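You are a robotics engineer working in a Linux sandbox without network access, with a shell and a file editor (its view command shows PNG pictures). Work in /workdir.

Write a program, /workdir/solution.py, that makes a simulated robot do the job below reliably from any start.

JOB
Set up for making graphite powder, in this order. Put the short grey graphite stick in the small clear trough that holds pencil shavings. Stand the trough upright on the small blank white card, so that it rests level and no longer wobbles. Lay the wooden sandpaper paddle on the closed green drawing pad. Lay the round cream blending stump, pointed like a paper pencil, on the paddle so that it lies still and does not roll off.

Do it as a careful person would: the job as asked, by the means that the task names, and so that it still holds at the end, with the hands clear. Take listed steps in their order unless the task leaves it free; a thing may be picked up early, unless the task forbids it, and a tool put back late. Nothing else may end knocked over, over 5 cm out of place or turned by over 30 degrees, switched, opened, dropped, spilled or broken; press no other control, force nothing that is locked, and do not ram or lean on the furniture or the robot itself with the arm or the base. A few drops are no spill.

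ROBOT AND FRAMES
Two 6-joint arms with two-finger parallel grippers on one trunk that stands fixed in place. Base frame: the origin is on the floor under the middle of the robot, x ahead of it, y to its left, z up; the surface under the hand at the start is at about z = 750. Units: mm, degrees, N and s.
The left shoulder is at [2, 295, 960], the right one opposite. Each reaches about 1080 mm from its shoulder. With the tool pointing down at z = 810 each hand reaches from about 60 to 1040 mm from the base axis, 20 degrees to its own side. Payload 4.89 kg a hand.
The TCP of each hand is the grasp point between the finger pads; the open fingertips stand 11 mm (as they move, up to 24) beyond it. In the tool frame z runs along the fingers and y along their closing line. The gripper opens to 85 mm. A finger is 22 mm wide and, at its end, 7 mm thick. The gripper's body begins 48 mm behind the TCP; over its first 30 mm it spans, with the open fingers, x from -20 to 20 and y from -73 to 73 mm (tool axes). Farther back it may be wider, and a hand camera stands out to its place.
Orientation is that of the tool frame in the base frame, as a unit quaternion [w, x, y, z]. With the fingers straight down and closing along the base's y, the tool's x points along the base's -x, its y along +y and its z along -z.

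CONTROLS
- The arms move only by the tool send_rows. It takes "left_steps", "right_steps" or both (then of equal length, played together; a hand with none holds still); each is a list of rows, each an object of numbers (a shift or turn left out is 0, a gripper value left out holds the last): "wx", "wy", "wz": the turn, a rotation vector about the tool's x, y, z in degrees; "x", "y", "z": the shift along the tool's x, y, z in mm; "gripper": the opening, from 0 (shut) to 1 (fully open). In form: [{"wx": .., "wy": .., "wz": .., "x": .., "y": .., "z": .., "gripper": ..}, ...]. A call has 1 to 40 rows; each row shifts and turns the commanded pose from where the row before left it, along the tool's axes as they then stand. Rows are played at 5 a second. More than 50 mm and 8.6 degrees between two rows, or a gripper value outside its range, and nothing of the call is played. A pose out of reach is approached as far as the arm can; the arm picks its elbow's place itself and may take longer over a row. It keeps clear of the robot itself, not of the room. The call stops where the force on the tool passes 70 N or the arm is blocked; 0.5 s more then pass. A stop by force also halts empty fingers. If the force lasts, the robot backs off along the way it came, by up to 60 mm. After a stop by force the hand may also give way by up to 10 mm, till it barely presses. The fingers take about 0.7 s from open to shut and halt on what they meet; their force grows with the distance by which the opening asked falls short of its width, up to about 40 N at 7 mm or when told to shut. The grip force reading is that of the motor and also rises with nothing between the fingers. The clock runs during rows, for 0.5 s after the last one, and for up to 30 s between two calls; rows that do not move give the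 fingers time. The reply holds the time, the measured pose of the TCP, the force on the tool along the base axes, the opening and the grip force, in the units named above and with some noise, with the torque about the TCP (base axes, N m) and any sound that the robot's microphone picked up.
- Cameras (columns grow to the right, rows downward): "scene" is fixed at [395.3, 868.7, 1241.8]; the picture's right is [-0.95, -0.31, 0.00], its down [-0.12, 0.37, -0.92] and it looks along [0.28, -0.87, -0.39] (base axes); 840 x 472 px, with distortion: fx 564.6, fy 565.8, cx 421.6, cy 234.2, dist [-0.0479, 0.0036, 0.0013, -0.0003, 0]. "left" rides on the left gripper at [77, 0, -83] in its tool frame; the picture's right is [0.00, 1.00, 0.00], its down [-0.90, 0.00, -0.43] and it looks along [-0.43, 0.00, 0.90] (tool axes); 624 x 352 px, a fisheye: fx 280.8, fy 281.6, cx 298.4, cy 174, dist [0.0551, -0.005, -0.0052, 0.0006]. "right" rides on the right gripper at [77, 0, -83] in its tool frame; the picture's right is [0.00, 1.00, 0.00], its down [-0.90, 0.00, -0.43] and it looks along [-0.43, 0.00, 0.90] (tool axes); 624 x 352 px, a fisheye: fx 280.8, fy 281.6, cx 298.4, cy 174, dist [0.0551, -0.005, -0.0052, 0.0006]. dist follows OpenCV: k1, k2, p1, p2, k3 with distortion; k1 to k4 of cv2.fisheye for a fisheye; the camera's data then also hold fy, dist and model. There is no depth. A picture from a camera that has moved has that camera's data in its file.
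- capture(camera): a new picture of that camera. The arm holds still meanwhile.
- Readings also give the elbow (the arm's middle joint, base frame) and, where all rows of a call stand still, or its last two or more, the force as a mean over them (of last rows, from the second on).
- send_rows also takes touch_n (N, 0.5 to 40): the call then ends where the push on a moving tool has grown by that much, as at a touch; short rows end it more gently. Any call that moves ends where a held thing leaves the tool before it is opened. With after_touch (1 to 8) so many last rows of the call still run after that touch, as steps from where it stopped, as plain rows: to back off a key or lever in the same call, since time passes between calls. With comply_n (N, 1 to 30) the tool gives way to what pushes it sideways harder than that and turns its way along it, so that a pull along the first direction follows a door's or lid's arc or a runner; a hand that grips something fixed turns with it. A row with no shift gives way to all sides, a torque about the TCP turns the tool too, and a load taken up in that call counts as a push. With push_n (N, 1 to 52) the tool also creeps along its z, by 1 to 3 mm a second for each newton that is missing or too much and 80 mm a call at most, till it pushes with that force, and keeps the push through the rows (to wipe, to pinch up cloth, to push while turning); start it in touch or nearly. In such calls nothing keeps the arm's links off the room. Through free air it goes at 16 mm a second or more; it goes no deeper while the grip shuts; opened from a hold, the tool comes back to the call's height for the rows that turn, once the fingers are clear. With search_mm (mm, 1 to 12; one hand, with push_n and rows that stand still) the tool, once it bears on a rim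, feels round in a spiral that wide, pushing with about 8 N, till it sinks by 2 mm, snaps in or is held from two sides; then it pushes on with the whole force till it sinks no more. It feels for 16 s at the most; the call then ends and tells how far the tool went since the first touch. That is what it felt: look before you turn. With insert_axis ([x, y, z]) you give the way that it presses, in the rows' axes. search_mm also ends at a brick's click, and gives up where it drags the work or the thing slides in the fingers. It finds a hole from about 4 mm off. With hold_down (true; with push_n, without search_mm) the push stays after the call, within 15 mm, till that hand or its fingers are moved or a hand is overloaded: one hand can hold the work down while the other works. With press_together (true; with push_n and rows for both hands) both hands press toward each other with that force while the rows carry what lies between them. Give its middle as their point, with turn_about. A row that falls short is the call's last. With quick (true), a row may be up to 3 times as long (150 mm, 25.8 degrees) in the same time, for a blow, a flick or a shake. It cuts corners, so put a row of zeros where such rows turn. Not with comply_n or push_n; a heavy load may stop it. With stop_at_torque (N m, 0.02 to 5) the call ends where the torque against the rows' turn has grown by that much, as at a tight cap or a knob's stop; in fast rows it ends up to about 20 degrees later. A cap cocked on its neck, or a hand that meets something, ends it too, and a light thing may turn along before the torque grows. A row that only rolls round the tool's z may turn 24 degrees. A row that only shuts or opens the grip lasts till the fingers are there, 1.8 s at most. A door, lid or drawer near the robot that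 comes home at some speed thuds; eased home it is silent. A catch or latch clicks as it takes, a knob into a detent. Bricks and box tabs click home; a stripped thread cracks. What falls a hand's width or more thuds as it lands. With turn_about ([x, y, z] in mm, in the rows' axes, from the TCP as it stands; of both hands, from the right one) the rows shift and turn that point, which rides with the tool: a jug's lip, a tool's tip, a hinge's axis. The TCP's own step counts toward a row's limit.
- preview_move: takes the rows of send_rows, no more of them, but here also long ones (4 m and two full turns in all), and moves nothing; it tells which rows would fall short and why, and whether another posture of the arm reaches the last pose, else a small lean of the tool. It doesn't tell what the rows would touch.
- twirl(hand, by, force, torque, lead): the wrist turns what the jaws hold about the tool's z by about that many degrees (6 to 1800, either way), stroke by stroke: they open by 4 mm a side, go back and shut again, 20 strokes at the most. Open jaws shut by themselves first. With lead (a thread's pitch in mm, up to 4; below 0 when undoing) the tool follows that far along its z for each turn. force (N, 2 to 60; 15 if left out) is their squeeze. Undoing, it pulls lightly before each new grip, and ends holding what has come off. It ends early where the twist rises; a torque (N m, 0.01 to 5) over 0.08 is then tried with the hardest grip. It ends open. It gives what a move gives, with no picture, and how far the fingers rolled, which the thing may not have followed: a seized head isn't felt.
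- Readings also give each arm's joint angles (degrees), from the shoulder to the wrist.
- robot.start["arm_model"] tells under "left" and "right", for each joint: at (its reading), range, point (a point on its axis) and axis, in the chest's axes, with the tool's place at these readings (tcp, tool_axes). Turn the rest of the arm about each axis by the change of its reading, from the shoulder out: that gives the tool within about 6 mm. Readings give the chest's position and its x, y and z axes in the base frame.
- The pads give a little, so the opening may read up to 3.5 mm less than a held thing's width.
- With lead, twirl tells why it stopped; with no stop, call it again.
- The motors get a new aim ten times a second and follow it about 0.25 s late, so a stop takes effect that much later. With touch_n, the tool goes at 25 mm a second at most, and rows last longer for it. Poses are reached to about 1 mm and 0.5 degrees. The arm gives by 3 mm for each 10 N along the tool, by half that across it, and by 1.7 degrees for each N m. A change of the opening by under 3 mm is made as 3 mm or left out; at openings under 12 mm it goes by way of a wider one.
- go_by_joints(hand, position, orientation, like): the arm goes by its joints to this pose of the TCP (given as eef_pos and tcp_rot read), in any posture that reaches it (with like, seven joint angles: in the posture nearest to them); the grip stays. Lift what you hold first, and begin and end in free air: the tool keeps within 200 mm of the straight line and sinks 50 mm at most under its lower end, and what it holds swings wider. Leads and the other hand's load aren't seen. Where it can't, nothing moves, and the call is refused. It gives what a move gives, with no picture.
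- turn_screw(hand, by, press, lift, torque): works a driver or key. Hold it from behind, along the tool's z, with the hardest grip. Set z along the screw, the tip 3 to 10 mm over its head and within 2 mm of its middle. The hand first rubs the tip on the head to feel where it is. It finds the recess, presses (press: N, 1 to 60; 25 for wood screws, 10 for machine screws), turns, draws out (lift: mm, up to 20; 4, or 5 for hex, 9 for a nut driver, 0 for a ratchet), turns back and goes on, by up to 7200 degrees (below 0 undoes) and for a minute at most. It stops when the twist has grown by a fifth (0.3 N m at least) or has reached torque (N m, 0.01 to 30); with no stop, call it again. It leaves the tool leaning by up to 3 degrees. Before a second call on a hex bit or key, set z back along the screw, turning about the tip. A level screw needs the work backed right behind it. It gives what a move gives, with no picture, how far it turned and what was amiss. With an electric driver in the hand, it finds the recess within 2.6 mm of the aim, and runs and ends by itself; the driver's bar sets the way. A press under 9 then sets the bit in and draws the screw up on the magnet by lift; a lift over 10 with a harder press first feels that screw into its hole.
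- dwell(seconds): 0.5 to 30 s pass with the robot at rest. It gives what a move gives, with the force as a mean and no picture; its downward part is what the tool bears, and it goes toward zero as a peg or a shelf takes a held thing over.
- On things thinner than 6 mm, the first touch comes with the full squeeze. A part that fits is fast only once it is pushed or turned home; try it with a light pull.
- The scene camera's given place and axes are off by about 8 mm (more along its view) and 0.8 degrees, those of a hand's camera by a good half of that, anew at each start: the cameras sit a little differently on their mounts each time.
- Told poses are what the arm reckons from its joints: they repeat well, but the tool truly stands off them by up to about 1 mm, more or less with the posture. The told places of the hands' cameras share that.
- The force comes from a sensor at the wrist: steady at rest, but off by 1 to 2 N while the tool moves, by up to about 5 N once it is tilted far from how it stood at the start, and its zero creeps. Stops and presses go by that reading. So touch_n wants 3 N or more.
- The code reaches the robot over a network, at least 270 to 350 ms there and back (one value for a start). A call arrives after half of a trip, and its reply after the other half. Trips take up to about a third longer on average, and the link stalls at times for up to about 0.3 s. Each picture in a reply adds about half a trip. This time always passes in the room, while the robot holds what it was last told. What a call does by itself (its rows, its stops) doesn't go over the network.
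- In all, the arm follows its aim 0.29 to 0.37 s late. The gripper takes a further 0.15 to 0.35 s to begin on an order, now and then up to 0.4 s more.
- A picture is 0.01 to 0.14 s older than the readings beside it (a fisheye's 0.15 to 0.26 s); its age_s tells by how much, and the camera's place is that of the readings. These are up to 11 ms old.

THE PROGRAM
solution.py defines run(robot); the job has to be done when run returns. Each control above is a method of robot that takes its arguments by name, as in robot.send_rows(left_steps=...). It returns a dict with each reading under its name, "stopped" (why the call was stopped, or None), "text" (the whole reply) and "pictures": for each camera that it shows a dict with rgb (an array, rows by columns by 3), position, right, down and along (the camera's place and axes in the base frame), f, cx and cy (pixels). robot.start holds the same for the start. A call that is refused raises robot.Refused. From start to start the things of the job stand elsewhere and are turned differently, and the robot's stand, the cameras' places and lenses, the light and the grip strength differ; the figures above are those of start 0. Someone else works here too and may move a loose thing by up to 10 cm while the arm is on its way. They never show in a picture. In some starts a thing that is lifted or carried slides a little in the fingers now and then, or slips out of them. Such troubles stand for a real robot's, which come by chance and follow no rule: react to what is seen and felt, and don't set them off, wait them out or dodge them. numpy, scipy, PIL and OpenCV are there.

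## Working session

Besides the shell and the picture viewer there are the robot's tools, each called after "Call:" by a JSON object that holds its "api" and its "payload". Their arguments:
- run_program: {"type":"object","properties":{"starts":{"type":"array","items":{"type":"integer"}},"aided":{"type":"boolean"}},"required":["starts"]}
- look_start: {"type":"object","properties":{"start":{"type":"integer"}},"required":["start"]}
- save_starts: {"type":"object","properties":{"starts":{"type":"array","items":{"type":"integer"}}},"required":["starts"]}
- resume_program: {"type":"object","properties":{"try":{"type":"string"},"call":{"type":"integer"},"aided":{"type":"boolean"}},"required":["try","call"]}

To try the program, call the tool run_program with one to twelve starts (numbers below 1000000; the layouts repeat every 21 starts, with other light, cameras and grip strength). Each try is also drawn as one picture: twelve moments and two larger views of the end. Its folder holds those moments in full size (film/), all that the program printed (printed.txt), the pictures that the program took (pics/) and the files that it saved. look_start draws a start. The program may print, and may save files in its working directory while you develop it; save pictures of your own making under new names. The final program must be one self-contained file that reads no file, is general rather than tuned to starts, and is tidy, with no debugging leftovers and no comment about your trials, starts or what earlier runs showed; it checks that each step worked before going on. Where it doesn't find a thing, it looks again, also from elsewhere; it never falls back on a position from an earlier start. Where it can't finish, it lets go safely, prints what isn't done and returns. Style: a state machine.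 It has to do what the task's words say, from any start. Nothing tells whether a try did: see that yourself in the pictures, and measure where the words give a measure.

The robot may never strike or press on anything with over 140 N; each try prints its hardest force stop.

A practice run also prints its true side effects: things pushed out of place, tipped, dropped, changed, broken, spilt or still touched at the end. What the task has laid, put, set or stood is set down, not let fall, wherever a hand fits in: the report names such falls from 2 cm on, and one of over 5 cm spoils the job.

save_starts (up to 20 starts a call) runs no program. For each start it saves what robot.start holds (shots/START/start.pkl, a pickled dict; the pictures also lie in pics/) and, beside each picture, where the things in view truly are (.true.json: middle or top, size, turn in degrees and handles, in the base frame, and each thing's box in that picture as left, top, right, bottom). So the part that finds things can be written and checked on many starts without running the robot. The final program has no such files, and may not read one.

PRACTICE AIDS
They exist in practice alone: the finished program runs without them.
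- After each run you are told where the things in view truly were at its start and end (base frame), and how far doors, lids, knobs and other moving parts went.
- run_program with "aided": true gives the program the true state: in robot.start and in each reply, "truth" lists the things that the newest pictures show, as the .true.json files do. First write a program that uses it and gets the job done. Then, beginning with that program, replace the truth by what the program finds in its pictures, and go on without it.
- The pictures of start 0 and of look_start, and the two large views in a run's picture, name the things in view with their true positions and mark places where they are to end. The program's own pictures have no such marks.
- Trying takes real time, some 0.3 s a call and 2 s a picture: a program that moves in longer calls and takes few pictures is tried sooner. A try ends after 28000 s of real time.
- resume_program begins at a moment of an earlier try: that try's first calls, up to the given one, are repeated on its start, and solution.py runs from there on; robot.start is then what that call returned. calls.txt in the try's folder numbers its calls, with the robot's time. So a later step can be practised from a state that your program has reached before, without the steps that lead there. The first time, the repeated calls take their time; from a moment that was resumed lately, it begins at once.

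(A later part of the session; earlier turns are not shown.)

View /workdir/runs/042_start106/film.png

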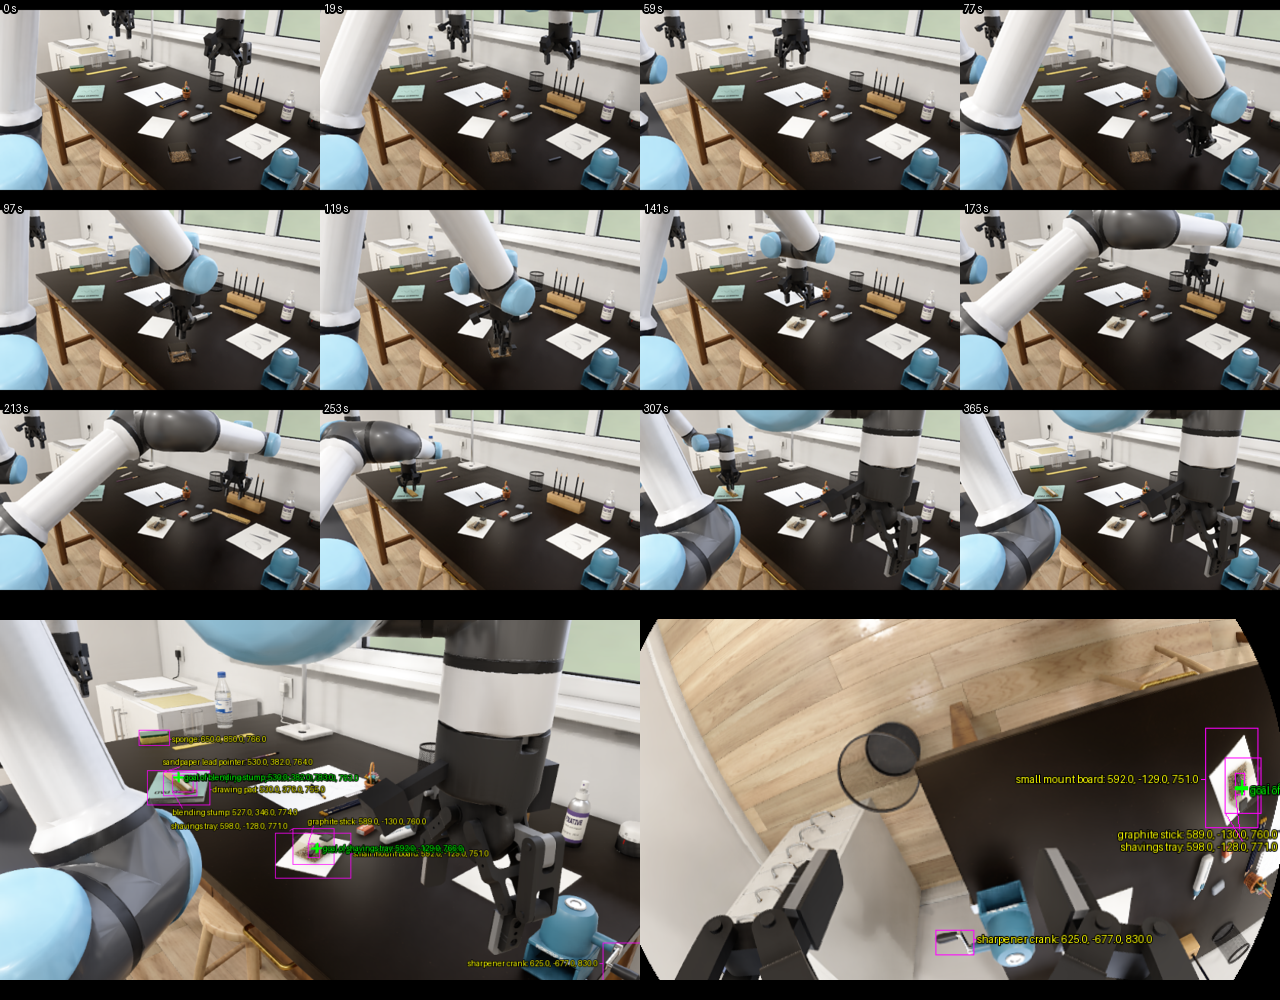

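```bash
cd /workdir && for s in 106 107 108 109 110 111 112; do echo == $s; cat runs/042_start$s/printed.txt | tail -5; ls runs/042_start$s; done | head -80; head -c 2500 runs/042_start106/calls.txt; grep -l -i "left the\|leaves\|thud" runs/042_*/calls.txt
```

```text
== 106
Done: stick in the trough, trough on the card, paddle on the pad, stump on the paddle.
calls.txt
film
film.png
pics
printed.txt
solution.py
== 107
Done: stick in the trough, trough on the card, paddle on the pad, stump on the paddle.
calls.txt
film
film.png
pics
printed.txt
solution.py
== 108
Done: stick in the trough, trough on the card, paddle on the pad, stump on the paddle.
calls.txt
film
film.png
pics
printed.txt
solution.py
== 109
Done: stick in the trough, trough on the card, paddle on the pad, stump on the paddle.
calls.txt
film
film.png
pics
printed.txt
solution.py
== 110
Done: stick in the trough, trough on the card, paddle on the pad, stump on the paddle.
calls.txt
film
film.png
pics
printed.txt
solution.py
== 111
Done: stick in the trough, trough on the card, paddle on the pad, stump on the paddle.
calls.txt
film
film.png
pics
printed.txt
solution.py
== 112
Done: stick in the trough, trough on the card, paddle on the pad, stump on the paddle.
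calls.txt
film
film.png
pics
printed.txt
solution.py
1 3.9 s send_rows
2 4.2 s capture
3 4.7 s capture
4 8.8 s send_rows
5 9.2 s capture
6 9.7 s capture
7 14.0 s send_rows
8 14.3 s capture
9 14.7 s capture
10 18.9 s send_rows
11 19.2 s capture
12 19.7 s capture
13 23.9 s send_rows
14 24.2 s capture
15 24.7 s capture
16 28.9 s send_rows
17 29.3 s capture
18 29.7 s capture
19 33.9 s send_rows
20 34.2 s capture
21 34.7 s capture
22 58.7 s send_rows
23 60.5 s send_rows
24 65.2 s send_rows
25 65.5 s capture
26 67.3 s send_rows
27 71.1 s send_rows
28 73.2 s send_rows
29 75.4 s send_rows
30 77.4 s send_rows
31 80.2 s send_rows
32 80.6 s capture
33 84.6 s send_rows
34 87.8 s send_rows
35 90.4 s send_rows
36 92.1 s send_rows
37 93.5 s dwell
38 95.2 s send_rows
39 97.0 s send_rows
40 99.2 s send_rows
41 101.1 s dwell
42 101.4 s capture
43 104.7 s send_rows
44 106.7 s send_rows
45 107.0 s capture
46 108.8 s send_rows
47 112.6 s send_rows
48 114.7 s send_rows
49 116.8 s send_rows
50 118.8 s send_rows
51 122.2 s send_rows
52 122.5 s capture
53 126.4 s send_rows
54 128.2 s send_rows
55 130.7 s send_rows
56 132.3 s send_rows
57 133.6 s dwell
58 135.4 s send_rows
59 137.1 s send_rows
60 138.9 s send_rows
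61 140.8 s dwell
62 141.1 s capture
63 147.6 s send_rows
64 148.8 s send_rows
65 149.1 s capture
66 153.4 s send_rows
67 154.6 s send_rows
68 154.8 s capture
69 161.7 s send_rows
70 162.9 s send_rows
71 163.3 s capture
72 172.6 s send_rows
73 173.7 s send_rows
74 174.0 s capture
75 180.4 s send_rows
76 187.2 s send_rows
77 190.2 s send_rows
78 192.6 s send_rows
79 193.8 s send_rows
80 198.6 s send_rows
81 200.0 s send_rows
82 202.4 s send_rows
83 204.6 s send_rows
84 206.6 s send_rows
85 206.9 s capture
86 213.0 s send_rows
87 217.4 s send_rows
88 217.8 s capture
89 219.9 s send_rows
90 223.7 s send_rows
91 225.7 s send_rows
92 227.5 s send_rows
93 229.5 s send_rows
94 239.2 s send_rows
95 240.9 s send_rows
96 241.2 s capture
97 245.1 s send_rows
98 246.8 s send_rows
99 249.3 s send_rows
100 251.5 s send_rows
101 252.8 s dwell
102 254.7 s send_rows
103 256.4 s send_rows
104 258.4 s send_rows
105 260.2 s dwell
106 260.6 s capture
107 272.4 s send_rows
108 275.3 s send_rows
109 277.4 s send_rows
110 283.7 s send_rows
111 284.1 s capture
112 286.3 s send_rows
113 290.1 s send_rows
114 292.0 s send_rows
115 293.8 s send_rows
116 295.5 s send_rows
117 300.3 s send_rows
118 300.6 s capture
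119 305.1 s send_rows
120 306.9 s send_rows
121 309.5 s send_rows
122 311.1 s send_rows
123 312.5 s dwell
124 314.4 s send_rows
125 316.1 s se
```

Call:
{"api": "run_program", "payload": {"starts": [113,114,115,116,117,118,119], "aided": false}}

```text
start 113: the program ran to its end; ended at 317 s after 117 calls; force stops 0; side effects: none; picture: runs/043_start113/film.png
truly, at the start (base frame, mm): graphite stick middle [669.0, -123.0, 753.0], turned -177.0 degrees; shavings tray middle [489.0, -226.0, 769.0], turned -179.0 degrees; small mount board middle [541.0, -74.0, 751.0], turned -95.0 degrees; sandpaper lead pointer middle [737.0, -275.0, 754.0], turned -180.0 degrees; drawing pad middle [510.0, 203.0, 755.0], turned 103.0 degrees; blending stump middle [789.0, 461.0, 755.0], turned -168.0 degrees; drawing pencil middle [807.0, 170.0, 754.0], turned 71.0 degrees; sketch sheet middle [825.0, 208.0, 750.0], its own corners [[676.0, 313.0, 750.0], [677.0, 103.0, 750.0], [974.0, 103.0, 750.0], [973.0, 313.0, 750.0]], 100% lying open; drawing pencil middle [798.0, 54.0, 753.0], turned -1.0 degrees; drawing pencil middle [803.0, 46.0, 753.0], turned -1.0 degrees; drawing pencil middle [805.0, 39.0, 753.0], turned -1.0 degrees; yellow artificial flower bunch middle [894.0, 70.0, 782.0], turned -90.0 degrees; blue artificial flower bunch middle [897.0, 58.0, 784.0], turned -90.0 degrees; red artificial flower bunch middle [911.0, 76.0, 783.0], turned -90.0 degrees; paper slip middle [872.0, 95.0, 750.0], its own corners [[900.0, 101.0, 750.0], [843.0, 100.0, 750.0], [843.0, 90.0, 750.0], [900.0, 90.0, 750.0]], 100% lying open; pink artificial flower bunch middle [921.0, 65.0, 784.0], turned -90.0 degrees
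truly, at the end (base frame, mm): graphite stick middle [542.0, -78.0, 760.0], turned 177.0 degrees; shavings tray middle [542.0, -67.0, 771.0], turned 175.0 degrees; small mount board middle [541.0, -74.0, 751.0], turned -95.0 degrees; sandpaper lead pointer middle [518.0, 205.0, 764.0], turned 163.0 degrees; drawing pad middle [510.0, 203.0, 755.0], turned 103.0 degrees; blending stump middle [486.0, 214.0, 774.0], turned 163.0 degrees; sharpener crank middle [625.0, -626.0, 830.0], turned to 90.0 degrees (shut 0.0, open 360.0); left desk drawer middle [600.0, 570.0, 654.0], slid to 0.0 (shut 0.0, open 330.0)
truly, parts that move: lamp arm turns from 0 (shut) to -70 (open) degrees: -0 at the start, -0 to -0 on the way, -0 at the end; lamp switch turns from -9 (shut) to 9 (open) degrees: 9 at the start, 9 to 9 on the way, 9 at the end; right desk drawer slides from 0 (shut) to 330 (open) mm: 0 at the start, 0 to 0 on the way, 0 at the end; left desk drawer slides from 0 (shut) to 330 (open) mm: 0 at the start, 0 to 0 on the way, 0 at the end; lamp head turns from 0 (shut) to 45 (open) degrees: -0 at the start, -0 to -0 on the way, -0 at the end; sharpener crank turns from 0 (shut) to 360 (open) degrees: 90 at the start, 90 to 90 on the way, 90 at the end; spray button slides from 0 (shut) to 6 (open) mm: -0 at the start, -0 to -0 on the way, -0 at the end; eraser button slides from 0 (shut) to 2 (open) mm: -0 at the start, -0 to -0 on the way, -0 at the end
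Done: stick in the trough, trough on the card, paddle on the pad, stump on the paddle.

start 114: the program ran to its end; ended at 374 s after 139 calls; force stops 0; side effects: none; picture: runs/043_start114/film.png
truly, at the start (base frame, mm): graphite stick middle [524.0, -320.0, 753.0], turned 13.0 degrees; shavings tray middle [643.0, -430.0, 769.0], turned -132.0 degrees; small mount board middle [507.0, -95.0, 751.0], turned 126.0 degrees; sandpaper lead pointer middle [671.0, -228.0, 754.0], turned -8.0 degrees; drawing pad middle [554.0, 168.0, 755.0], turned 31.0 degrees; blending stump middle [1004.0, 385.0, 755.0], turned 174.0 degrees; sharpener crank middle [675.0, -626.0, 830.0], turned to 90.0 degrees (shut 0.0, open 360.0); drawing pencil middle [857.0, 170.0, 754.0], turned 71.0 degrees; drawing pencil middle [848.0, 54.0, 753.0], turned -1.0 degrees; sketch sheet middle [875.0, 208.0, 750.0], its own corners [[726.0, 313.0, 750.0], [727.0, 103.0, 750.0], [1024.0, 103.0, 750.0], [1023.0, 313.0, 750.0]], 100% lying open; drawing pencil middle [853.0, 46.0, 753.0], turned -1.0 degrees; drawing pencil middle [855.0, 39.0, 753.0], turned -1.0 degrees; block eraser middle [800.0, -75.0, 756.0], turned 10.0 degrees; yellow artificial flower bunch middle [944.0, 70.0, 782.0], turned -90.0 degrees; blue artificial flower bunch middle [947.0, 58.0, 784.0], turned -90.0 degrees; paper slip middle [922.0, 95.0, 750.0], its own corners [[950.0, 101.0, 750.0], [893.0, 100.0, 750.0], [893.0, 90.0, 750.0], [950.0, 90.0, 750.0]], 100% lying open
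truly, at the end (base frame, mm): graphite stick middle [510.0, -97.0, 760.0], turned 7.0 degrees; shavings tray middle [503.0, -91.0, 771.0], turned -129.0 degrees; small mount board middle [507.0, -95.0, 751.0], turned 126.0 degrees; sandpaper lead pointer middle [562.0, 149.0, 764.0], turned -87.0 degrees; drawing pad middle [554.0, 168.0, 755.0], turned 31.0 degrees; blending stump middle [565.0, 120.0, 774.0], turned 93.0 degrees; sharpener crank middle [675.0, -626.0, 830.0], turned to 90.0 degrees (shut 0.0, open 360.0)
truly, parts that move: sharpener crank turns from 0 (shut) to 360 (open) degrees: 90 at the start, 90 to 90 on the way, 90 at the end; lamp switch turns from -9 (shut) to 9 (open) degrees: 9 at the start, 9 to 9 on the way, 9 at the end; lamp arm turns from 0 (shut) to -70 (open) degrees: -0 at the start, -0 to -0 on the way, -0 at the end; left desk drawer slides from 0 (shut) to 330 (open) mm: 0 at the start, 0 to 0 on the way, 0 at the end; right desk drawer slides from 0 (shut) to 330 (open) mm: 0 at the start, 0 to 0 on the way, 0 at the end; eraser button slides from 0 (shut) to 2 (open) mm: -0 at the start, -0 to -0 on the way, -0 at the end; eraser nib turns from 0 (shut) to 360 (open) degrees: -0 at the start, -0 to -0 on the way, -0 at the end; spray button slides from 0 (shut) to 6 (open) mm: -0 at the start, -0 to -0 on the way, -0 at the end
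Done: stick in the trough, trough on the card, paddle on the pad, stump on the paddle.

start 115: the program ran to its end; ended at 332 s after 129 calls; force stops 0; side effects: none; picture: runs/043_start115/film.png
truly, at the start (base frame, mm): graphite stick middle [559.0, -276.0, 753.0], turned -58.0 degrees; shavings tray middle [454.0, -110.0, 769.0], turned 50.0 degrees; small mount board middle [601.0, -148.0, 751.0], turned 62.0 degrees; sandpaper lead pointer middle [908.0, -291.0, 754.0], turned 2.0 degrees; drawing pad middle [524.0, 141.0, 755.0], turned 173.0 degrees; blending stump middle [632.0, 357.0, 755.0], turned -9.0 degrees; drawing pencil middle [807.0, 170.0, 754.0], turned 71.0 degrees; sharpener crank middle [625.0, -627.0, 830.0], turned to 90.0 degrees (shut 0.0, open 360.0); drawing pencil middle [798.0, 54.0, 753.0], turned -1.0 degrees; sketch sheet middle [825.0, 208.0, 750.0], its own corners [[676.0, 312.0, 750.0], [677.0, 102.0, 750.0], [974.0, 103.0, 750.0], [973.0, 313.0, 750.0]], 100% lying open; drawing pencil middle [803.0, 46.0, 753.0], turned -1.0 degrees; drawing pencil middle [805.0, 38.0, 753.0], turned -1.0 degrees; yellow artificial flower bunch middle [894.0, 70.0, 782.0], turned -90.0 degrees; blue artificial flower bunch middle [897.0, 58.0, 784.0], turned -90.0 degrees; red artificial flower bunch middle [911.0, 76.0, 783.0], turned -90.0 degrees; paper slip middle [872.0, 95.0, 750.0], its own corners [[900.0, 101.0, 750.0], [843.0, 100.0, 750.0], [843.0, 90.0, 750.0], [900.0, 90.0, 750.0]], 100% lying open
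truly, at the end (base frame, mm): graphite stick middle [599.0, -143.0, 760.0], turned -177.0 degrees; shavings tray middle [598.0, -152.0, 771.0], turned -13.0 degrees; small mount board middle [601.0, -148.0, 751.0], turned 62.0 degrees; sandpaper lead pointer middle [526.0, 145.0, 764.0], turned -67.0 degrees; drawing pad middle [524.0, 141.0, 755.0], turned 173.0 degrees; blending stump middle [537.0, 115.0, 774.0], turned -68.0 degrees; sharpener crank middle [625.0, -627.0, 830.0], turned to 90.0 degrees (shut 0.0, open 360.0)
truly, parts that move: sharpener crank turns from 0 (shut) to 360 (open) degrees: 90 at the start, 90 to 90 on the way, 90 at the end; lamp switch turns from -9 (shut) to 9 (open) degrees: 9 at the start, 9 to 9 on the way, 9 at the end; spray button slides from 0 (shut) to 6 (open) mm: -0 at the start, -0 to -0 on the way, -0 at the end; eraser button slides from 0 (shut) to 2 (open) mm: -0 at the start, -0 to -0 on the way, -0 at the end; eraser nib turns from 0 (shut) to 360 (open) degrees: -0 at the start, -0 to -0 on the way, -0 at the end
Done: stick in the trough, trough on the card, paddle on the pad, stump on the paddle.

start 116: the program ran to its end; ended at 354 s after 139 calls; force stops 0; side effects: none; picture: runs/043_start116/film.png
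truly, at the start (base frame, mm): graphite stick middle [435.0, -359.0, 753.0], turned 2.0 degrees; shavings tray middle [673.0, -361.0, 769.0], turned 159.0 degrees; small mount board middle [447.0, -26.0, 751.0], turned 3.0 degrees; sandpaper lead pointer middle [830.0, -263.0, 754.0], turned 4.0 degrees; drawing pad middle [565.0, 364.0, 755.0], turned 96.0 degrees; blending stump middle [872.0, 344.0, 755.0], turned 29.0 degrees; shading study middle [830.0, -445.0, 751.0], turned -2.0 degrees; eraser button middle [804.0, -197.0, 769.0], slid to -0.0 (shut 0.0, open 2.0); battery eraser middle [783.0, -194.0, 759.0], turned -6.0 degrees; sharpener crank middle [625.0, -677.0, 830.0], turned to 90.0 degrees (shut 0.0, open 360.0); block eraser middle [750.0, -125.0, 756.0], turned 10.0 degrees; spray button middle [1050.0, -450.0, 887.0], slid to -0.0 (shut 0.0, open 6.0); drawing pencil middle [1050.0, -320.0, 836.0], turned -90.0 degrees; drawing pencil middle [1050.0, -292.0, 845.0], turned -90.0 degrees; kneaded eraser middle [865.0, -120.0, 756.0]; right desk drawer middle [600.0, -220.0, 654.0], slid to 0.0 (shut 0.0, open 330.0)
truly, at the end (base frame, mm): graphite stick middle [441.0, -28.0, 760.0], turned -102.0 degrees; shavings tray middle [452.0, -23.0, 771.0], turned 109.0 degrees; small mount board middle [447.0, -26.0, 751.0], turned 3.0 degrees; sandpaper lead pointer middle [562.0, 333.0, 764.0], turned 6.0 degrees; drawing pad middle [565.0, 364.0, 755.0], turned 96.0 degrees; blending stump middle [595.0, 338.0, 774.0], turned 6.0 degrees; sharpener crank middle [625.0, -677.0, 830.0], turned to 90.0 degrees (shut 0.0, open 360.0); left desk drawer middle [600.0, 520.0, 654.0], slid to 0.0 (shut 0.0, open 330.0)
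truly, parts that move: eraser button slides from 0 (shut) to 2 (open) mm: -0 at the start, -0 to -0 on the way, -0 at the end; sharpener crank turns from 0 (shut) to 360 (open) degrees: 90 at the start, 90 to 90 on the way, 90 at the end; spray button slides from 0 (shut) to 6 (open) mm: -0 at the start, -0 to -0 on the way, -0 at the end; right desk drawer slides from 0 (shut) to 330 (open) mm: 0 at the start, 0 to 0 on the way, 0 at the end; lamp arm turns from 0 (shut) to -70 (open) degrees: -0 at the start, -0 to -0 on the way, -0 at the end; lamp switch turns from -9 (shut) to 9 (open) degrees: 9 at the start, 9 to 9 on the way, 9 at the end; left desk drawer slides from 0 (shut) to 330 (open) mm: 0 at the start, 0 to 0 on the way, 0 at the end; lamp head turns from 0 (shut) to 45 (open) degrees: -0 at the start, -0 to -0 on the way, -0 at the end
Done: stick in the trough, trough on the card, paddle on the pad, stump on the paddle.

start 117: the program ran to its end; ended at 302 s after 117 calls; force stops 0; side effects: none; picture: runs/043_start117/film.png
truly, at the start (base frame, mm): graphite stick middle [558.0, -305.0, 753.0], turned 81.0 degrees; shavings tray middle [653.0, -242.0, 769.0], turned 178.0 degrees; small mount board middle [527.0, -149.0, 751.0], turned -113.0 degrees; sandpaper lead pointer middle [722.0, -59.0, 754.0], turned -92.0 degrees; drawing pad middle [550.0, 243.0, 755.0], turned -159.0 degrees; blending stump middle [966.0, 585.0, 755.0], turned 11.0 degrees; drawing pencil middle [857.0, 170.0, 754.0], turned 71.0 degrees; sketch sheet middle [875.0, 208.0, 750.0], its own corners [[726.0, 312.0, 750.0], [727.0, 102.0, 750.0], [1024.0, 103.0, 750.0], [1023.0, 313.0, 750.0]], 100% lying open; drawing pencil middle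 [848.0, 54.0, 753.0], turned -1.0 degrees; drawing pencil middle [853.0, 46.0, 753.0], turned -1.0 degrees; drawing pencil middle [855.0, 38.0, 753.0], turned -1.0 degrees; battery eraser middle [834.0, -144.0, 759.0], turned -6.0 degrees; block eraser middle [800.0, -75.0, 756.0], turned 10.0 degrees; eraser button middle [854.0, -147.0, 769.0], slid to -0.0 (shut 0.0, open 2.0); right desk drawer middle [650.0, -170.0, 654.0], slid to 0.0 (shut 0.0, open 330.0)
truly, at the end (base frame, mm): graphite stick middle [528.0, -155.0, 760.0], turned 22.0 degrees; shavings tray middle [529.0, -144.0, 771.0], turned 173.0 degrees; small mount board middle [527.0, -149.0, 751.0], turned -113.0 degrees; sandpaper lead pointer middle [550.0, 248.0, 764.0], turned -99.0 degrees; drawing pad middle [550.0, 243.0, 755.0], turned -159.0 degrees; blending stump middle [544.0, 218.0, 774.0], turned 80.0 degrees; sharpener crank middle [675.0, -627.0, 830.0], turned to 90.0 degrees (shut 0.0, open 360.0)
truly, parts that move: eraser button slides from 0 (shut) to 2 (open) mm: -0 at the start, -0 to -0 on the way, -0 at the end; right desk drawer slides from 0 (shut) to 330 (open) mm: 0 at the start, 0 to 0 on the way, 0 at the end; lamp switch turns from -9 (shut) to 9 (open) degrees: 9 at the start, 9 to 9 on the way, 9 at the end; lamp arm turns from 0 (shut) to -70 (open) degrees: -0 at the start, -0 to -0 on the way, -0 at the end; left desk drawer slides from 0 (shut) to 330 (open) mm: 0 at the start, 0 to 0 on the way, 0 at the end; sharpener crank turns from 0 (shut) to 360 (open) degrees: 90 at the start, 90 to 90 on the way, 90 at the end; eraser nib turns from 0 (shut) to 360 (open) degrees: -0 at the start, -0 to -0 on the way, -0 at the end; spray button slides from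 0 (shut) to 6 (open) mm: -0 at the start, -0 to -0 on the way, -0 at the end
Done: stick in the trough, trough on the card, paddle on the pad, stump on the paddle.

start 118: the program ran to its end; ended at 352 s after 131 calls; force stops 0; side effects: none; picture: runs/043_start118/film.png
truly, at the start (base frame, mm): graphite stick middle [475.0, -467.0, 753.0], turned 32.0 degrees; shavings tray middle [512.0, -129.0, 769.0], turned -170.0 degrees; small mount board middle [655.0, -14.0, 751.0], turned 166.0 degrees; sandpaper lead pointer middle [646.0, -270.0, 754.0], turned -132.0 degrees; drawing pad middle [545.0, 329.0, 755.0], turned 145.0 degrees; blending stump middle [855.0, 404.0, 755.0], turned 111.0 degrees; sharpener crank middle [675.0, -627.0, 830.0], turned to 90.0 degrees (shut 0.0, open 360.0); shading study middle [880.0, -395.0, 751.0], turned -2.0 degrees; battery eraser middle [834.0, -144.0, 759.0], turned -6.0 degrees; eraser button middle [854.0, -147.0, 769.0], slid to -0.0 (shut 0.0, open 2.0); block eraser middle [800.0, -75.0, 756.0], turned 10.0 degrees; spray button middle [1100.0, -400.0, 887.0], slid to -0.0 (shut 0.0, open 6.0)
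truly, at the end (base frame, mm): graphite stick middle [657.0, -15.0, 760.0], turned 75.0 degrees; shavings tray middle [649.0, -11.0, 771.0], turned -119.0 degrees; small mount board middle [655.0, -14.0, 751.0], turned 166.0 degrees; sandpaper lead pointer middle [544.0, 333.0, 764.0], turned -95.0 degrees; drawing pad middle [545.0, 329.0, 755.0], turned 145.0 degrees; blending stump middle [541.0, 301.0, 774.0], turned 85.0 degrees; sharpener crank middle [675.0, -627.0, 830.0], turned to 90.0 degrees (shut 0.0, open 360.0)
truly, parts that move: sharpener crank turns from 0 (shut) to 360 (open) degrees: 90 at the start, 90 to 90 on the way, 90 at the end; eraser button slides from 0 (shut) to 2 (open) mm: -0 at the start, -0 to -0 on the way, -0 at the end; spray button slides from 0 (shut) to 6 (open) mm: -0 at the start, -0 to -0 on the way, -0 at the end; lamp switch turns from -9 (shut) to 9 (open) degrees: 9 at the start, 9 to 9 on the way, 9 at the end; left desk drawer slides from 0 (shut) to 330 (open) mm: 0 at the start, 0 to 0 on the way, 0 at the end; right desk drawer slides from 0 (shut) to 330 (open) mm: 0 at the start, 0 to 0 on the way, 0 at the end; eraser nib turns from 0 (shut) to 360 (open) degrees: -0 at the start, -0 to -0 on the way, -0 at the end
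Done: stick in the trough, trough on the card, paddle on the pad, stump on the paddle.

start 119: the program ran to its end; ended at 277 s after 116 calls; force stops 0; side effects: none; picture: runs/043_start119/film.png
truly, at the start (base frame, mm): graphite stick middle [689.0, -59.0, 753.0], turned -21.0 degrees; shavings tray middle [548.0, -182.0, 769.0], turned -162.0 degrees; small mount board middle [554.0, 6.0, 751.0], turned 34.0 degrees; sandpaper lead pointer middle [780.0, -223.0, 754.0], turned 8.0 degrees; drawing pad middle [531.0, 220.0, 755.0], turned -13.0 degrees; blending stump middle [730.0, 465.0, 755.0], turned -32.0 degrees; shading study middle [880.0, -345.0, 751.0], turned -2.0 degrees; sharpener crank middle [675.0, -577.0, 830.0], turned to 90.0 degrees (shut 0.0, open 360.0); battery eraser middle [834.0, -94.0, 759.0], turned -6.0 degrees; eraser button middle [854.0, -97.0, 769.0], slid to -0.0 (shut 0.0, open 2.0); block eraser middle [800.0, -25.0, 756.0], turned 10.0 degrees; drawing pencil middle [857.0, 220.0, 754.0], turned 71.0 degrees; drawing pencil middle [848.0, 104.0, 753.0], turned -1.0 degrees; spray button middle [1100.0, -350.0, 887.0], slid to -0.0 (shut 0.0, open 6.0); drawing pencil middle [853.0, 96.0, 753.0], turned -1.0 degrees; kneaded eraser middle [915.0, -20.0, 756.0]
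truly, at the end (base frame, mm): graphite stick middle [554.0, 4.0, 760.0], turned -85.0 degrees; shavings tray middle [559.0, 11.0, 771.0], turned 139.0 degrees; small mount board middle [554.0, 6.0, 751.0], turned 34.0 degrees; sandpaper lead pointer middle [530.0, 213.0, 764.0], turned -73.0 degrees; drawing pad middle [531.0, 220.0, 755.0], turned -13.0 degrees; blending stump middle [538.0, 182.0, 774.0], turned -73.0 degrees; sharpener crank middle [675.0, -577.0, 830.0], turned to 90.0 degrees (shut 0.0, open 360.0)
truly, parts that move: sharpener crank turns from 0 (shut) to 360 (open) degrees: 90 at the start, 90 to 90 on the way, 90 at the end; eraser button slides from 0 (shut) to 2 (open) mm: -0 at the start, -0 to -0 on the way, -0 at the end; spray button slides from 0 (shut) to 6 (open) mm: -0 at the start, -0 to -0 on the way, -0 at the end; left desk drawer slides from 0 (shut) to 330 (open) mm: 0 at the start, 0 to 0 on the way, 0 at the end; right desk drawer slides from 0 (shut) to 330 (open) mm: 0 at the start, 0 to 0 on the way, 0 at the end; eraser nib turns from 0 (shut) to 360 (open) degrees: -0 at the start, -0 to -0 on the way, -0 at the end
Done: stick in the trough, trough on the card, paddle on the pad, stump on the paddle.
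```

Call:
{"api": "run_program", "payload": {"starts": [120,121,122,123,124,125,126], "aided": false}}

```text
start 120: the program ran to its end; ended at 301 s after 116 calls; force stops 0; side effects: none; picture: runs/044_start120/film.png
truly, at the start (base frame, mm): graphite stick middle [543.0, -606.0, 753.0], turned -82.0 degrees; shavings tray middle [543.0, -275.0, 769.0], turned -14.0 degrees; small mount board middle [487.0, -124.0, 751.0], turned -169.0 degrees; sandpaper lead pointer middle [826.0, -310.0, 754.0], turned -169.0 degrees; drawing pad middle [479.0, 101.0, 755.0], turned -113.0 degrees; blending stump middle [792.0, 528.0, 755.0], turned -150.0 degrees; sharpener crank middle [625.0, -677.0, 830.0], turned to 90.0 degrees (shut 0.0, open 360.0); shading study middle [830.0, -445.0, 751.0], turned -2.0 degrees; drawing pencil middle [807.0, 120.0, 754.0], turned 71.0 degrees; drawing pencil middle [798.0, 4.0, 753.0], turned -1.0 degrees; drawing pencil middle [803.0, -4.0, 753.0], turned -1.0 degrees; drawing pencil middle [805.0, -12.0, 753.0], turned -1.0 degrees; sketch sheet middle [825.0, 158.0, 750.0], its own corners [[676.0, 262.0, 750.0], [677.0, 52.0, 750.0], [974.0, 53.0, 750.0], [973.0, 263.0, 750.0]], 100% lying open; battery eraser middle [783.0, -194.0, 759.0], turned -6.0 degrees; eraser button middle [804.0, -197.0, 769.0], slid to -0.0 (shut 0.0, open 2.0); block eraser middle [750.0, -125.0, 756.0], turned 10.0 degrees
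truly, at the end (base frame, mm): graphite stick middle [490.0, -123.0, 760.0], turned -91.0 degrees; shavings tray middle [481.0, -127.0, 771.0], turned -64.0 degrees; small mount board middle [487.0, -124.0, 751.0], turned -169.0 degrees; sandpaper lead pointer middle [474.0, 104.0, 764.0], turned -173.0 degrees; drawing pad middle [479.0, 101.0, 755.0], turned -113.0 degrees; blending stump middle [437.0, 98.0, 774.0], turned -173.0 degrees; sharpener crank middle [625.0, -677.0, 830.0], turned to 90.0 degrees (shut 0.0, open 360.0); left desk drawer middle [600.0, 520.0, 654.0], slid to 0.0 (shut 0.0, open 330.0)
truly, parts that move: sharpener crank turns from 0 (shut) to 360 (open) degrees: 90 at the start, 90 to 90 on the way, 90 at the end; eraser button slides from 0 (shut) to 2 (open) mm: -0 at the start, -0 to -0 on the way, -0 at the end; lamp arm turns from 0 (shut) to -70 (open) degrees: -0 at the start, -0 to -0 on the way, -0 at the end; lamp switch turns from -9 (shut) to 9 (open) degrees: 9 at the start, 9 to 9 on the way, 9 at the end; right desk drawer slides from 0 (shut) to 330 (open) mm: 0 at the start, 0 to 0 on the way, 0 at the end; left desk drawer slides from 0 (shut) to 330 (open) mm: 0 at the start, 0 to 0 on the way, 0 at the end; lamp head turns from 0 (shut) to 45 (open) degrees: -0 at the start, -0 to -0 on the way, -0 at the end; eraser nib turns from 0 (shut) to 360 (open) degrees: -0 at the start, -0 to -0 on the way, -0 at the end
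Done: stick in the trough, trough on the card, paddle on the pad, stump on the paddle.

start 121: the program ran to its end; ended at 358 s after 130 calls; force stops 0; side effects: none; picture: runs/044_start121/film.png
truly, at the start (base frame, mm): graphite stick middle [526.0, -435.0, 753.0], turned -138.0 degrees; shavings tray middle [585.0, -353.0, 769.0], turned -13.0 degrees; small mount board middle [645.0, -32.0, 751.0], turned -163.0 degrees; sandpaper lead pointer middle [771.0, -288.0, 754.0], turned -150.0 degrees; drawing pad middle [695.0, 180.0, 755.0], turned -3.0 degrees; blending stump middle [736.0, 414.0, 755.0], turned 67.0 degrees; sharpener crank middle [725.0, -677.0, 830.0], turned to 90.0 degrees (shut 0.0, open 360.0); shading study middle [930.0, -445.0, 751.0], turned -2.0 degrees
truly, at the end (base frame, mm): graphite stick middle [652.0, -29.0, 760.0], turned 152.0 degrees; shavings tray middle [642.0, -35.0, 771.0], turned -57.0 degrees; small mount board middle [645.0, -32.0, 751.0], turned -163.0 degrees; sandpaper lead pointer middle [693.0, 173.0, 764.0], turned -123.0 degrees; drawing pad middle [695.0, 180.0, 755.0], turned -3.0 degrees; blending stump middle [678.0, 145.0, 774.0], turned 57.0 degrees; sharpener crank middle [725.0, -677.0, 830.0], turned to 90.0 degrees (shut 0.0, open 360.0)
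truly, parts that move: sharpener crank turns from 0 (shut) to 360 (open) degrees: 90 at the start, 90 to 90 on the way, 90 at the end; left desk drawer slides from 0 (shut) to 330 (open) mm: 0 at the start, 0 to 0 on the way, 0 at the end; eraser button slides from 0 (shut) to 2 (open) mm: -0 at the start, -0 to -0 on the way, -0 at the end; eraser nib turns from 0 (shut) to 360 (open) degrees: -0 at the start, -0 to -0 on the way, -0 at the end; right desk drawer slides from 0 (shut) to 330 (open) mm: 0 at the start, 0 to 0 on the way, 0 at the end
Done: stick in the trough, trough on the card, paddle on the pad, stump on the paddle.

start 122: the program ran to its end; ended at 390 s after 156 calls; force stops 0; side effects: none; picture: runs/044_start122/film.png
truly, at the start (base frame, mm): graphite stick middle [724.0, -216.0, 753.0], turned 113.0 degrees; shavings tray middle [696.0, -415.0, 769.0], turned -18.0 degrees; small mount board middle [575.0, -263.0, 751.0], turned 136.0 degrees; sandpaper lead pointer middle [935.0, -330.0, 754.0], turned -5.0 degrees; drawing pad middle [535.0, 256.0, 755.0], turned 77.0 degrees; blending stump middle [774.0, 390.0, 755.0], turned 8.0 degrees; drawing pencil middle [848.0, 4.0, 753.0], turned -1.0 degrees; drawing pencil middle [857.0, 120.0, 754.0], turned 71.0 degrees; drawing pencil middle [853.0, -4.0, 753.0], turned -1.0 degrees; drawing pencil middle [855.0, -12.0, 753.0], turned -1.0 degrees; block eraser middle [800.0, -125.0, 756.0], turned 10.0 degrees; sharpener crank middle [675.0, -677.0, 830.0], turned to 90.0 degrees (shut 0.0, open 360.0); sketch sheet middle [875.0, 158.0, 750.0], its own corners [[726.0, 262.0, 750.0], [727.0, 52.0, 750.0], [1024.0, 53.0, 750.0], [1023.0, 263.0, 750.0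]], 100% lying open
truly, at the end (base frame, mm): graphite stick middle [571.0, -258.0, 760.0], turned -149.0 degrees; shavings tray middle [577.0, -268.0, 771.0], turned 31.0 degrees; small mount board middle [575.0, -263.0, 751.0], turned 136.0 degrees; sandpaper lead pointer middle [543.0, 255.0, 764.0], turned -43.0 degrees; drawing pad middle [535.0, 256.0, 755.0], turned 77.0 degrees; blending stump middle [568.0, 232.0, 774.0], turned -43.0 degrees; sharpener crank middle [675.0, -677.0, 830.0], turned to 90.0 degrees (shut 0.0, open 360.0)
truly, parts that move: sharpener crank turns from 0 (shut) to 360 (open) degrees: 90 at the start, 90 to 90 on the way, 90 at the end; left desk drawer slides from 0 (shut) to 330 (open) mm: 0 at the start, 0 to 0 on the way, 0 at the end; right desk drawer slides from 0 (shut) to 330 (open) mm: 0 at the start, 0 to 0 on the way, 0 at the end; lamp switch turns from -9 (shut) to 9 (open) degrees: 9 at the start, 9 to 9 on the way, 9 at the end; lamp head turns from 0 (shut) to 45 (open) degrees: -0 at the start, -0 to -0 on the way, -0 at the end; eraser button slides from 0 (shut) to 2 (open) mm: -0 at the start, -0 to -0 on the way, -0 at the end; eraser nib turns from 0 (shut) to 360 (open) degrees: -0 at the start, -0 to -0 on the way, -0 at the end; spray button slides from 0 (shut) to 6 (open) mm: -0 at the start, -0 to -0 on the way, -0 at the end
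Done: stick in the trough, trough on the card, paddle on the pad, stump on the paddle.

start 123: the program ran to its end; ended at 399 s after 147 calls; force stops 0; side effects: none; picture: runs/044_start123/film.png
truly, at the start (base frame, mm): graphite stick middle [530.0, -541.0, 753.0], turned 84.0 degrees; shavings tray middle [611.0, -34.0, 769.0], turned -49.0 degrees; small mount board middle [480.0, 11.0, 751.0], turned -100.0 degrees; sandpaper lead pointer middle [605.0, -259.0, 754.0], turned 91.0 degrees; drawing pad middle [508.0, 289.0, 755.0], turned -134.0 degrees; blending stump middle [727.0, 390.0, 755.0], turned -6.0 degrees; shading study middle [830.0, -395.0, 751.0], turned -2.0 degrees; drawing pencil middle [807.0, 170.0, 754.0], turned 71.0 degrees; eraser button middle [804.0, -147.0, 769.0], slid to -0.0 (shut 0.0, open 2.0); battery eraser middle [784.0, -144.0, 759.0], turned -6.0 degrees; sketch sheet middle [825.0, 208.0, 750.0], its own corners [[676.0, 312.0, 750.0], [677.0, 102.0, 750.0], [974.0, 103.0, 750.0], [973.0, 313.0, 750.0]], 100% lying open; sharpener crank middle [625.0, -627.0, 830.0], turned to 90.0 degrees (shut 0.0, open 360.0); drawing pencil middle [798.0, 54.0, 753.0], turned -1.0 degrees; drawing pencil middle [803.0, 46.0, 753.0], turned -1.0 degrees; drawing pencil middle [805.0, 38.0, 753.0], turned -1.0 degrees; block eraser middle [750.0, -75.0, 756.0], turned 10.0 degrees
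truly, at the end (base frame, mm): graphite stick middle [483.0, 13.0, 760.0], turned 122.0 degrees; shavings tray middle [477.0, 5.0, 771.0], turned -25.0 degrees; small mount board middle [480.0, 11.0, 751.0], turned -100.0 degrees; sandpaper lead pointer middle [503.0, 295.0, 764.0], turned 105.0 degrees; drawing pad middle [508.0, 289.0, 755.0], turned -134.0 degrees; blending stump middle [496.0, 322.0, 774.0], turned -75.0 degrees; sharpener crank middle [625.0, -627.0, 830.0], turned to 90.0 degrees (shut 0.0, open 360.0); left desk drawer middle [600.0, 570.0, 654.0], slid to 0.0 (shut 0.0, open 330.0)
truly, parts that move: eraser button slides from 0 (shut) to 2 (open) mm: -0 at the start, -0 to -0 on the way, -0 at the end; sharpener crank turns from 0 (shut) to 360 (open) degrees: 90 at the start, 90 to 90 on the way, 90 at the end; lamp switch turns from -9 (shut) to 9 (open) degrees: 9 at the start, 9 to 9 on the way, 9 at the end; right desk drawer slides from 0 (shut) to 330 (open) mm: 0 at the start, 0 to 0 on the way, 0 at the end; left desk drawer slides from 0 (shut) to 330 (open) mm: 0 at the start, 0 to 0 on the way, 0 at the end; lamp head turns from 0 (shut) to 45 (open) degrees: -0 at the start, -0 to -0 on the way, -0 at the end; spray button slides from 0 (shut) to 6 (open) mm: -0 at the start, -0 to -0 on the way, -0 at the end; eraser nib turns from 0 (shut) to 360 (open) degrees: -0 at the start, -0 to -0 on the way, -0 at the end
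Done: stick in the trough, trough on the card, paddle on the pad, stump on the paddle.

start 124: the program ran to its end; ended at 384 s after 146 calls; force stops 0; side effects: none; picture: runs/044_start124/film.png
truly, at the start (base frame, mm): graphite stick middle [468.0, -466.0, 753.0], turned -20.0 degrees; shavings tray middle [559.0, -175.0, 769.0], turned -78.0 degrees; small mount board middle [568.0, -24.0, 751.0], turned 28.0 degrees; sandpaper lead pointer middle [789.0, -270.0, 754.0], turned -21.0 degrees; drawing pad middle [566.0, 311.0, 755.0], turned 161.0 degrees; blending stump middle [875.0, 578.0, 755.0], turned -24.0 degrees; drawing pencil middle [857.0, 170.0, 754.0], turned 71.0 degrees; sketch sheet middle [875.0, 208.0, 750.0], its own corners [[726.0, 312.0, 750.0], [727.0, 102.0, 750.0], [1024.0, 103.0, 750.0], [1023.0, 313.0, 750.0]], 100% lying open; drawing pencil middle [848.0, 54.0, 753.0], turned -1.0 degrees; drawing pencil middle [853.0, 46.0, 753.0], turned -1.0 degrees; drawing pencil middle [855.0, 38.0, 753.0], turned -1.0 degrees; blending brush middle [880.0, 500.0, 754.0], turned 0.0 degrees; yellow artificial flower bunch middle [944.0, 70.0, 782.0], turned -90.0 degrees; paper slip middle [922.0, 95.0, 750.0], its own corners [[950.0, 101.0, 750.0], [893.0, 100.0, 750.0], [893.0, 90.0, 750.0], [950.0, 90.0, 750.0]], 100% lying open; blue artificial flower bunch middle [947.0, 58.0, 784.0], turned -90.0 degrees
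truly, at the end (base frame, mm): graphite stick middle [572.0, -24.0, 760.0], turned -50.0 degrees; shavings tray middle [563.0, -24.0, 771.0], turned -76.0 degrees; small mount board middle [568.0, -24.0, 751.0], turned 28.0 degrees; sandpaper lead pointer middle [570.0, 317.0, 764.0], turned -79.0 degrees; drawing pad middle [566.0, 311.0, 755.0], turned 161.0 degrees; blending stump middle [573.0, 285.0, 774.0], turned -79.0 degrees; sharpener crank middle [675.0, -627.0, 830.0], turned to 90.0 degrees (shut 0.0, open 360.0)
truly, parts that move: right desk drawer slides from 0 (shut) to 330 (open) mm: 0 at the start, 0 to 0 on the way, 0 at the end; lamp switch turns from -9 (shut) to 9 (open) degrees: 9 at the start, 9 to 9 on the way, 9 at the end; lamp arm turns from 0 (shut) to -70 (open) degrees: -0 at the start, -0 to -0 on the way, -0 at the end; left desk drawer slides from 0 (shut) to 330 (open) mm: 0 at the start, 0 to 0 on the way, 0 at the end; sharpener crank turns from 0 (shut) to 360 (open) degrees: 90 at the start, 90 to 90 on the way, 90 at the end; eraser button slides from 0 (shut) to 2 (open) mm: -0 at the start, -0 to -0 on the way, -0 at the end; eraser nib turns from 0 (shut) to 360 (open) degrees: -0 at the start, -0 to -0 on the way, -0 at the end; spray button slides from 0 (shut) to 6 (open) mm: -0 at the start, -0 to -0 on the way, -0 at the end
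Done: stick in the trough, trough on the card, paddle on the pad, stump on the paddle.

start 125: the program ran to its end; ended at 314 s after 117 calls; force stops 0; side effects: none; picture: runs/044_start125/film.png
truly, at the start (base frame, mm): graphite stick middle [641.0, -435.0, 753.0], turned 11.0 degrees; shavings tray middle [721.0, -260.0, 769.0], turned 28.0 degrees; small mount board middle [659.0, -19.0, 751.0], turned 164.0 degrees; sandpaper lead pointer middle [944.0, -312.0, 754.0], turned 2.0 degrees; drawing pad middle [619.0, 350.0, 755.0], turned -95.0 degrees; blending stump middle [900.0, 372.0, 755.0], turned 46.0 degrees; battery eraser middle [883.0, -195.0, 759.0], turned -6.0 degrees; eraser button middle [904.0, -197.0, 769.0], slid to -0.0 (shut 0.0, open 2.0); block eraser middle [850.0, -125.0, 756.0], turned 10.0 degrees; sharpener crank middle [725.0, -677.0, 830.0], turned to 90.0 degrees (shut 0.0, open 360.0); shading study middle [930.0, -445.0, 751.0], turned -2.0 degrees
truly, at the end (base frame, mm): graphite stick middle [652.0, -16.0, 760.0], turned 87.0 degrees; shavings tray middle [662.0, -22.0, 771.0], turned 59.0 degrees; small mount board middle [659.0, -19.0, 751.0], turned 164.0 degrees; sandpaper lead pointer middle [611.0, 335.0, 764.0], turned 15.0 degrees; drawing pad middle [619.0, 350.0, 755.0], turned -95.0 degrees; blending stump middle [642.0, 344.0, 774.0], turned 16.0 degrees; sharpener crank middle [725.0, -677.0, 830.0], turned to 90.0 degrees (shut 0.0, open 360.0)
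truly, parts that move: eraser button slides from 0 (shut) to 2 (open) mm: -0 at the start, -0 to -0 on the way, -0 at the end; sharpener crank turns from 0 (shut) to 360 (open) degrees: 90 at the start, 90 to 90 on the way, 90 at the end; left desk drawer slides from 0 (shut) to 330 (open) mm: 0 at the start, 0 to 0 on the way, 0 at the end; eraser nib turns from 0 (shut) to 360 (open) degrees: -0 at the start, -0 to -0 on the way, -0 at the end; right desk drawer slides from 0 (shut) to 330 (open) mm: 0 at the start, 0 to 0 on the way, 0 at the end; lamp switch turns from -9 (shut) to 9 (open) degrees: 9 at the start, 9 to 9 on the way, 9 at the end
Done: stick in the trough, trough on the card, paddle on the pad, stump on the paddle.

start 126: the program ran to its end; ended at 312 s after 117 calls; force stops 0; side effects: none; picture: runs/044_start126/film.png
truly, at the start (base frame, mm): graphite stick middle [629.0, -515.0, 753.0], turned 118.0 degrees; shavings tray middle [493.0, -411.0, 769.0], turned -23.0 degrees; small mount board middle [546.0, -117.0, 751.0], turned -19.0 degrees; sandpaper lead pointer middle [988.0, -219.0, 754.0], turned 52.0 degrees; drawing pad middle [597.0, 159.0, 755.0], turned -75.0 degrees; blending stump middle [920.0, 376.0, 755.0], turned 57.0 degrees; sharpener crank middle [675.0, -627.0, 830.0], turned to 90.0 degrees (shut 0.0, open 360.0); drawing pencil middle [848.0, 54.0, 753.0], turned -1.0 degrees; block eraser middle [800.0, -75.0, 756.0], turned 10.0 degrees; drawing pencil middle [853.0, 46.0, 753.0], turned -1.0 degrees; drawing pencil middle [855.0, 38.0, 753.0], turned -1.0 degrees; drawing pencil middle [857.0, 170.0, 754.0], turned 71.0 degrees
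truly, at the end (base frame, mm): graphite stick middle [545.0, -115.0, 760.0], turned -158.0 degrees; shavings tray middle [551.0, -121.0, 771.0], turned 56.0 degrees; small mount board middle [546.0, -117.0, 751.0], turned -19.0 degrees; sandpaper lead pointer middle [590.0, 157.0, 764.0], turned 166.0 degrees; drawing pad middle [597.0, 159.0, 755.0], turned -75.0 degrees; blending stump middle [560.0, 164.0, 774.0], turned -13.0 degrees; sharpener crank middle [675.0, -627.0, 830.0], turned to 90.0 degrees (shut 0.0, open 360.0)
truly, parts that move: sharpener crank turns from 0 (shut) to 360 (open) degrees: 90 at the start, 90 to 90 on the way, 90 at the end; lamp switch turns from -9 (shut) to 9 (open) degrees: 9 at the start, 9 to 9 on the way, 9 at the end; left desk drawer slides from 0 (shut) to 330 (open) mm: 0 at the start, 0 to 0 on the way, 0 at the end; right desk drawer slides from 0 (shut) to 330 (open) mm: 0 at the start, 0 to 0 on the way, 0 at the end; eraser button slides from 0 (shut) to 2 (open) mm: -0 at the start, -0 to -0 on the way, -0 at the end; eraser nib turns from 0 (shut) to 360 (open) degrees: -0 at the start, -0 to -0 on the way, -0 at the end; spray button slides from 0 (shut) to 6 (open) mm: -0 at the start, -0 to -0 on the way, -0 at the end
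Done: stick in the trough, trough on the card, paddle on the pad, stump on the paddle.
```

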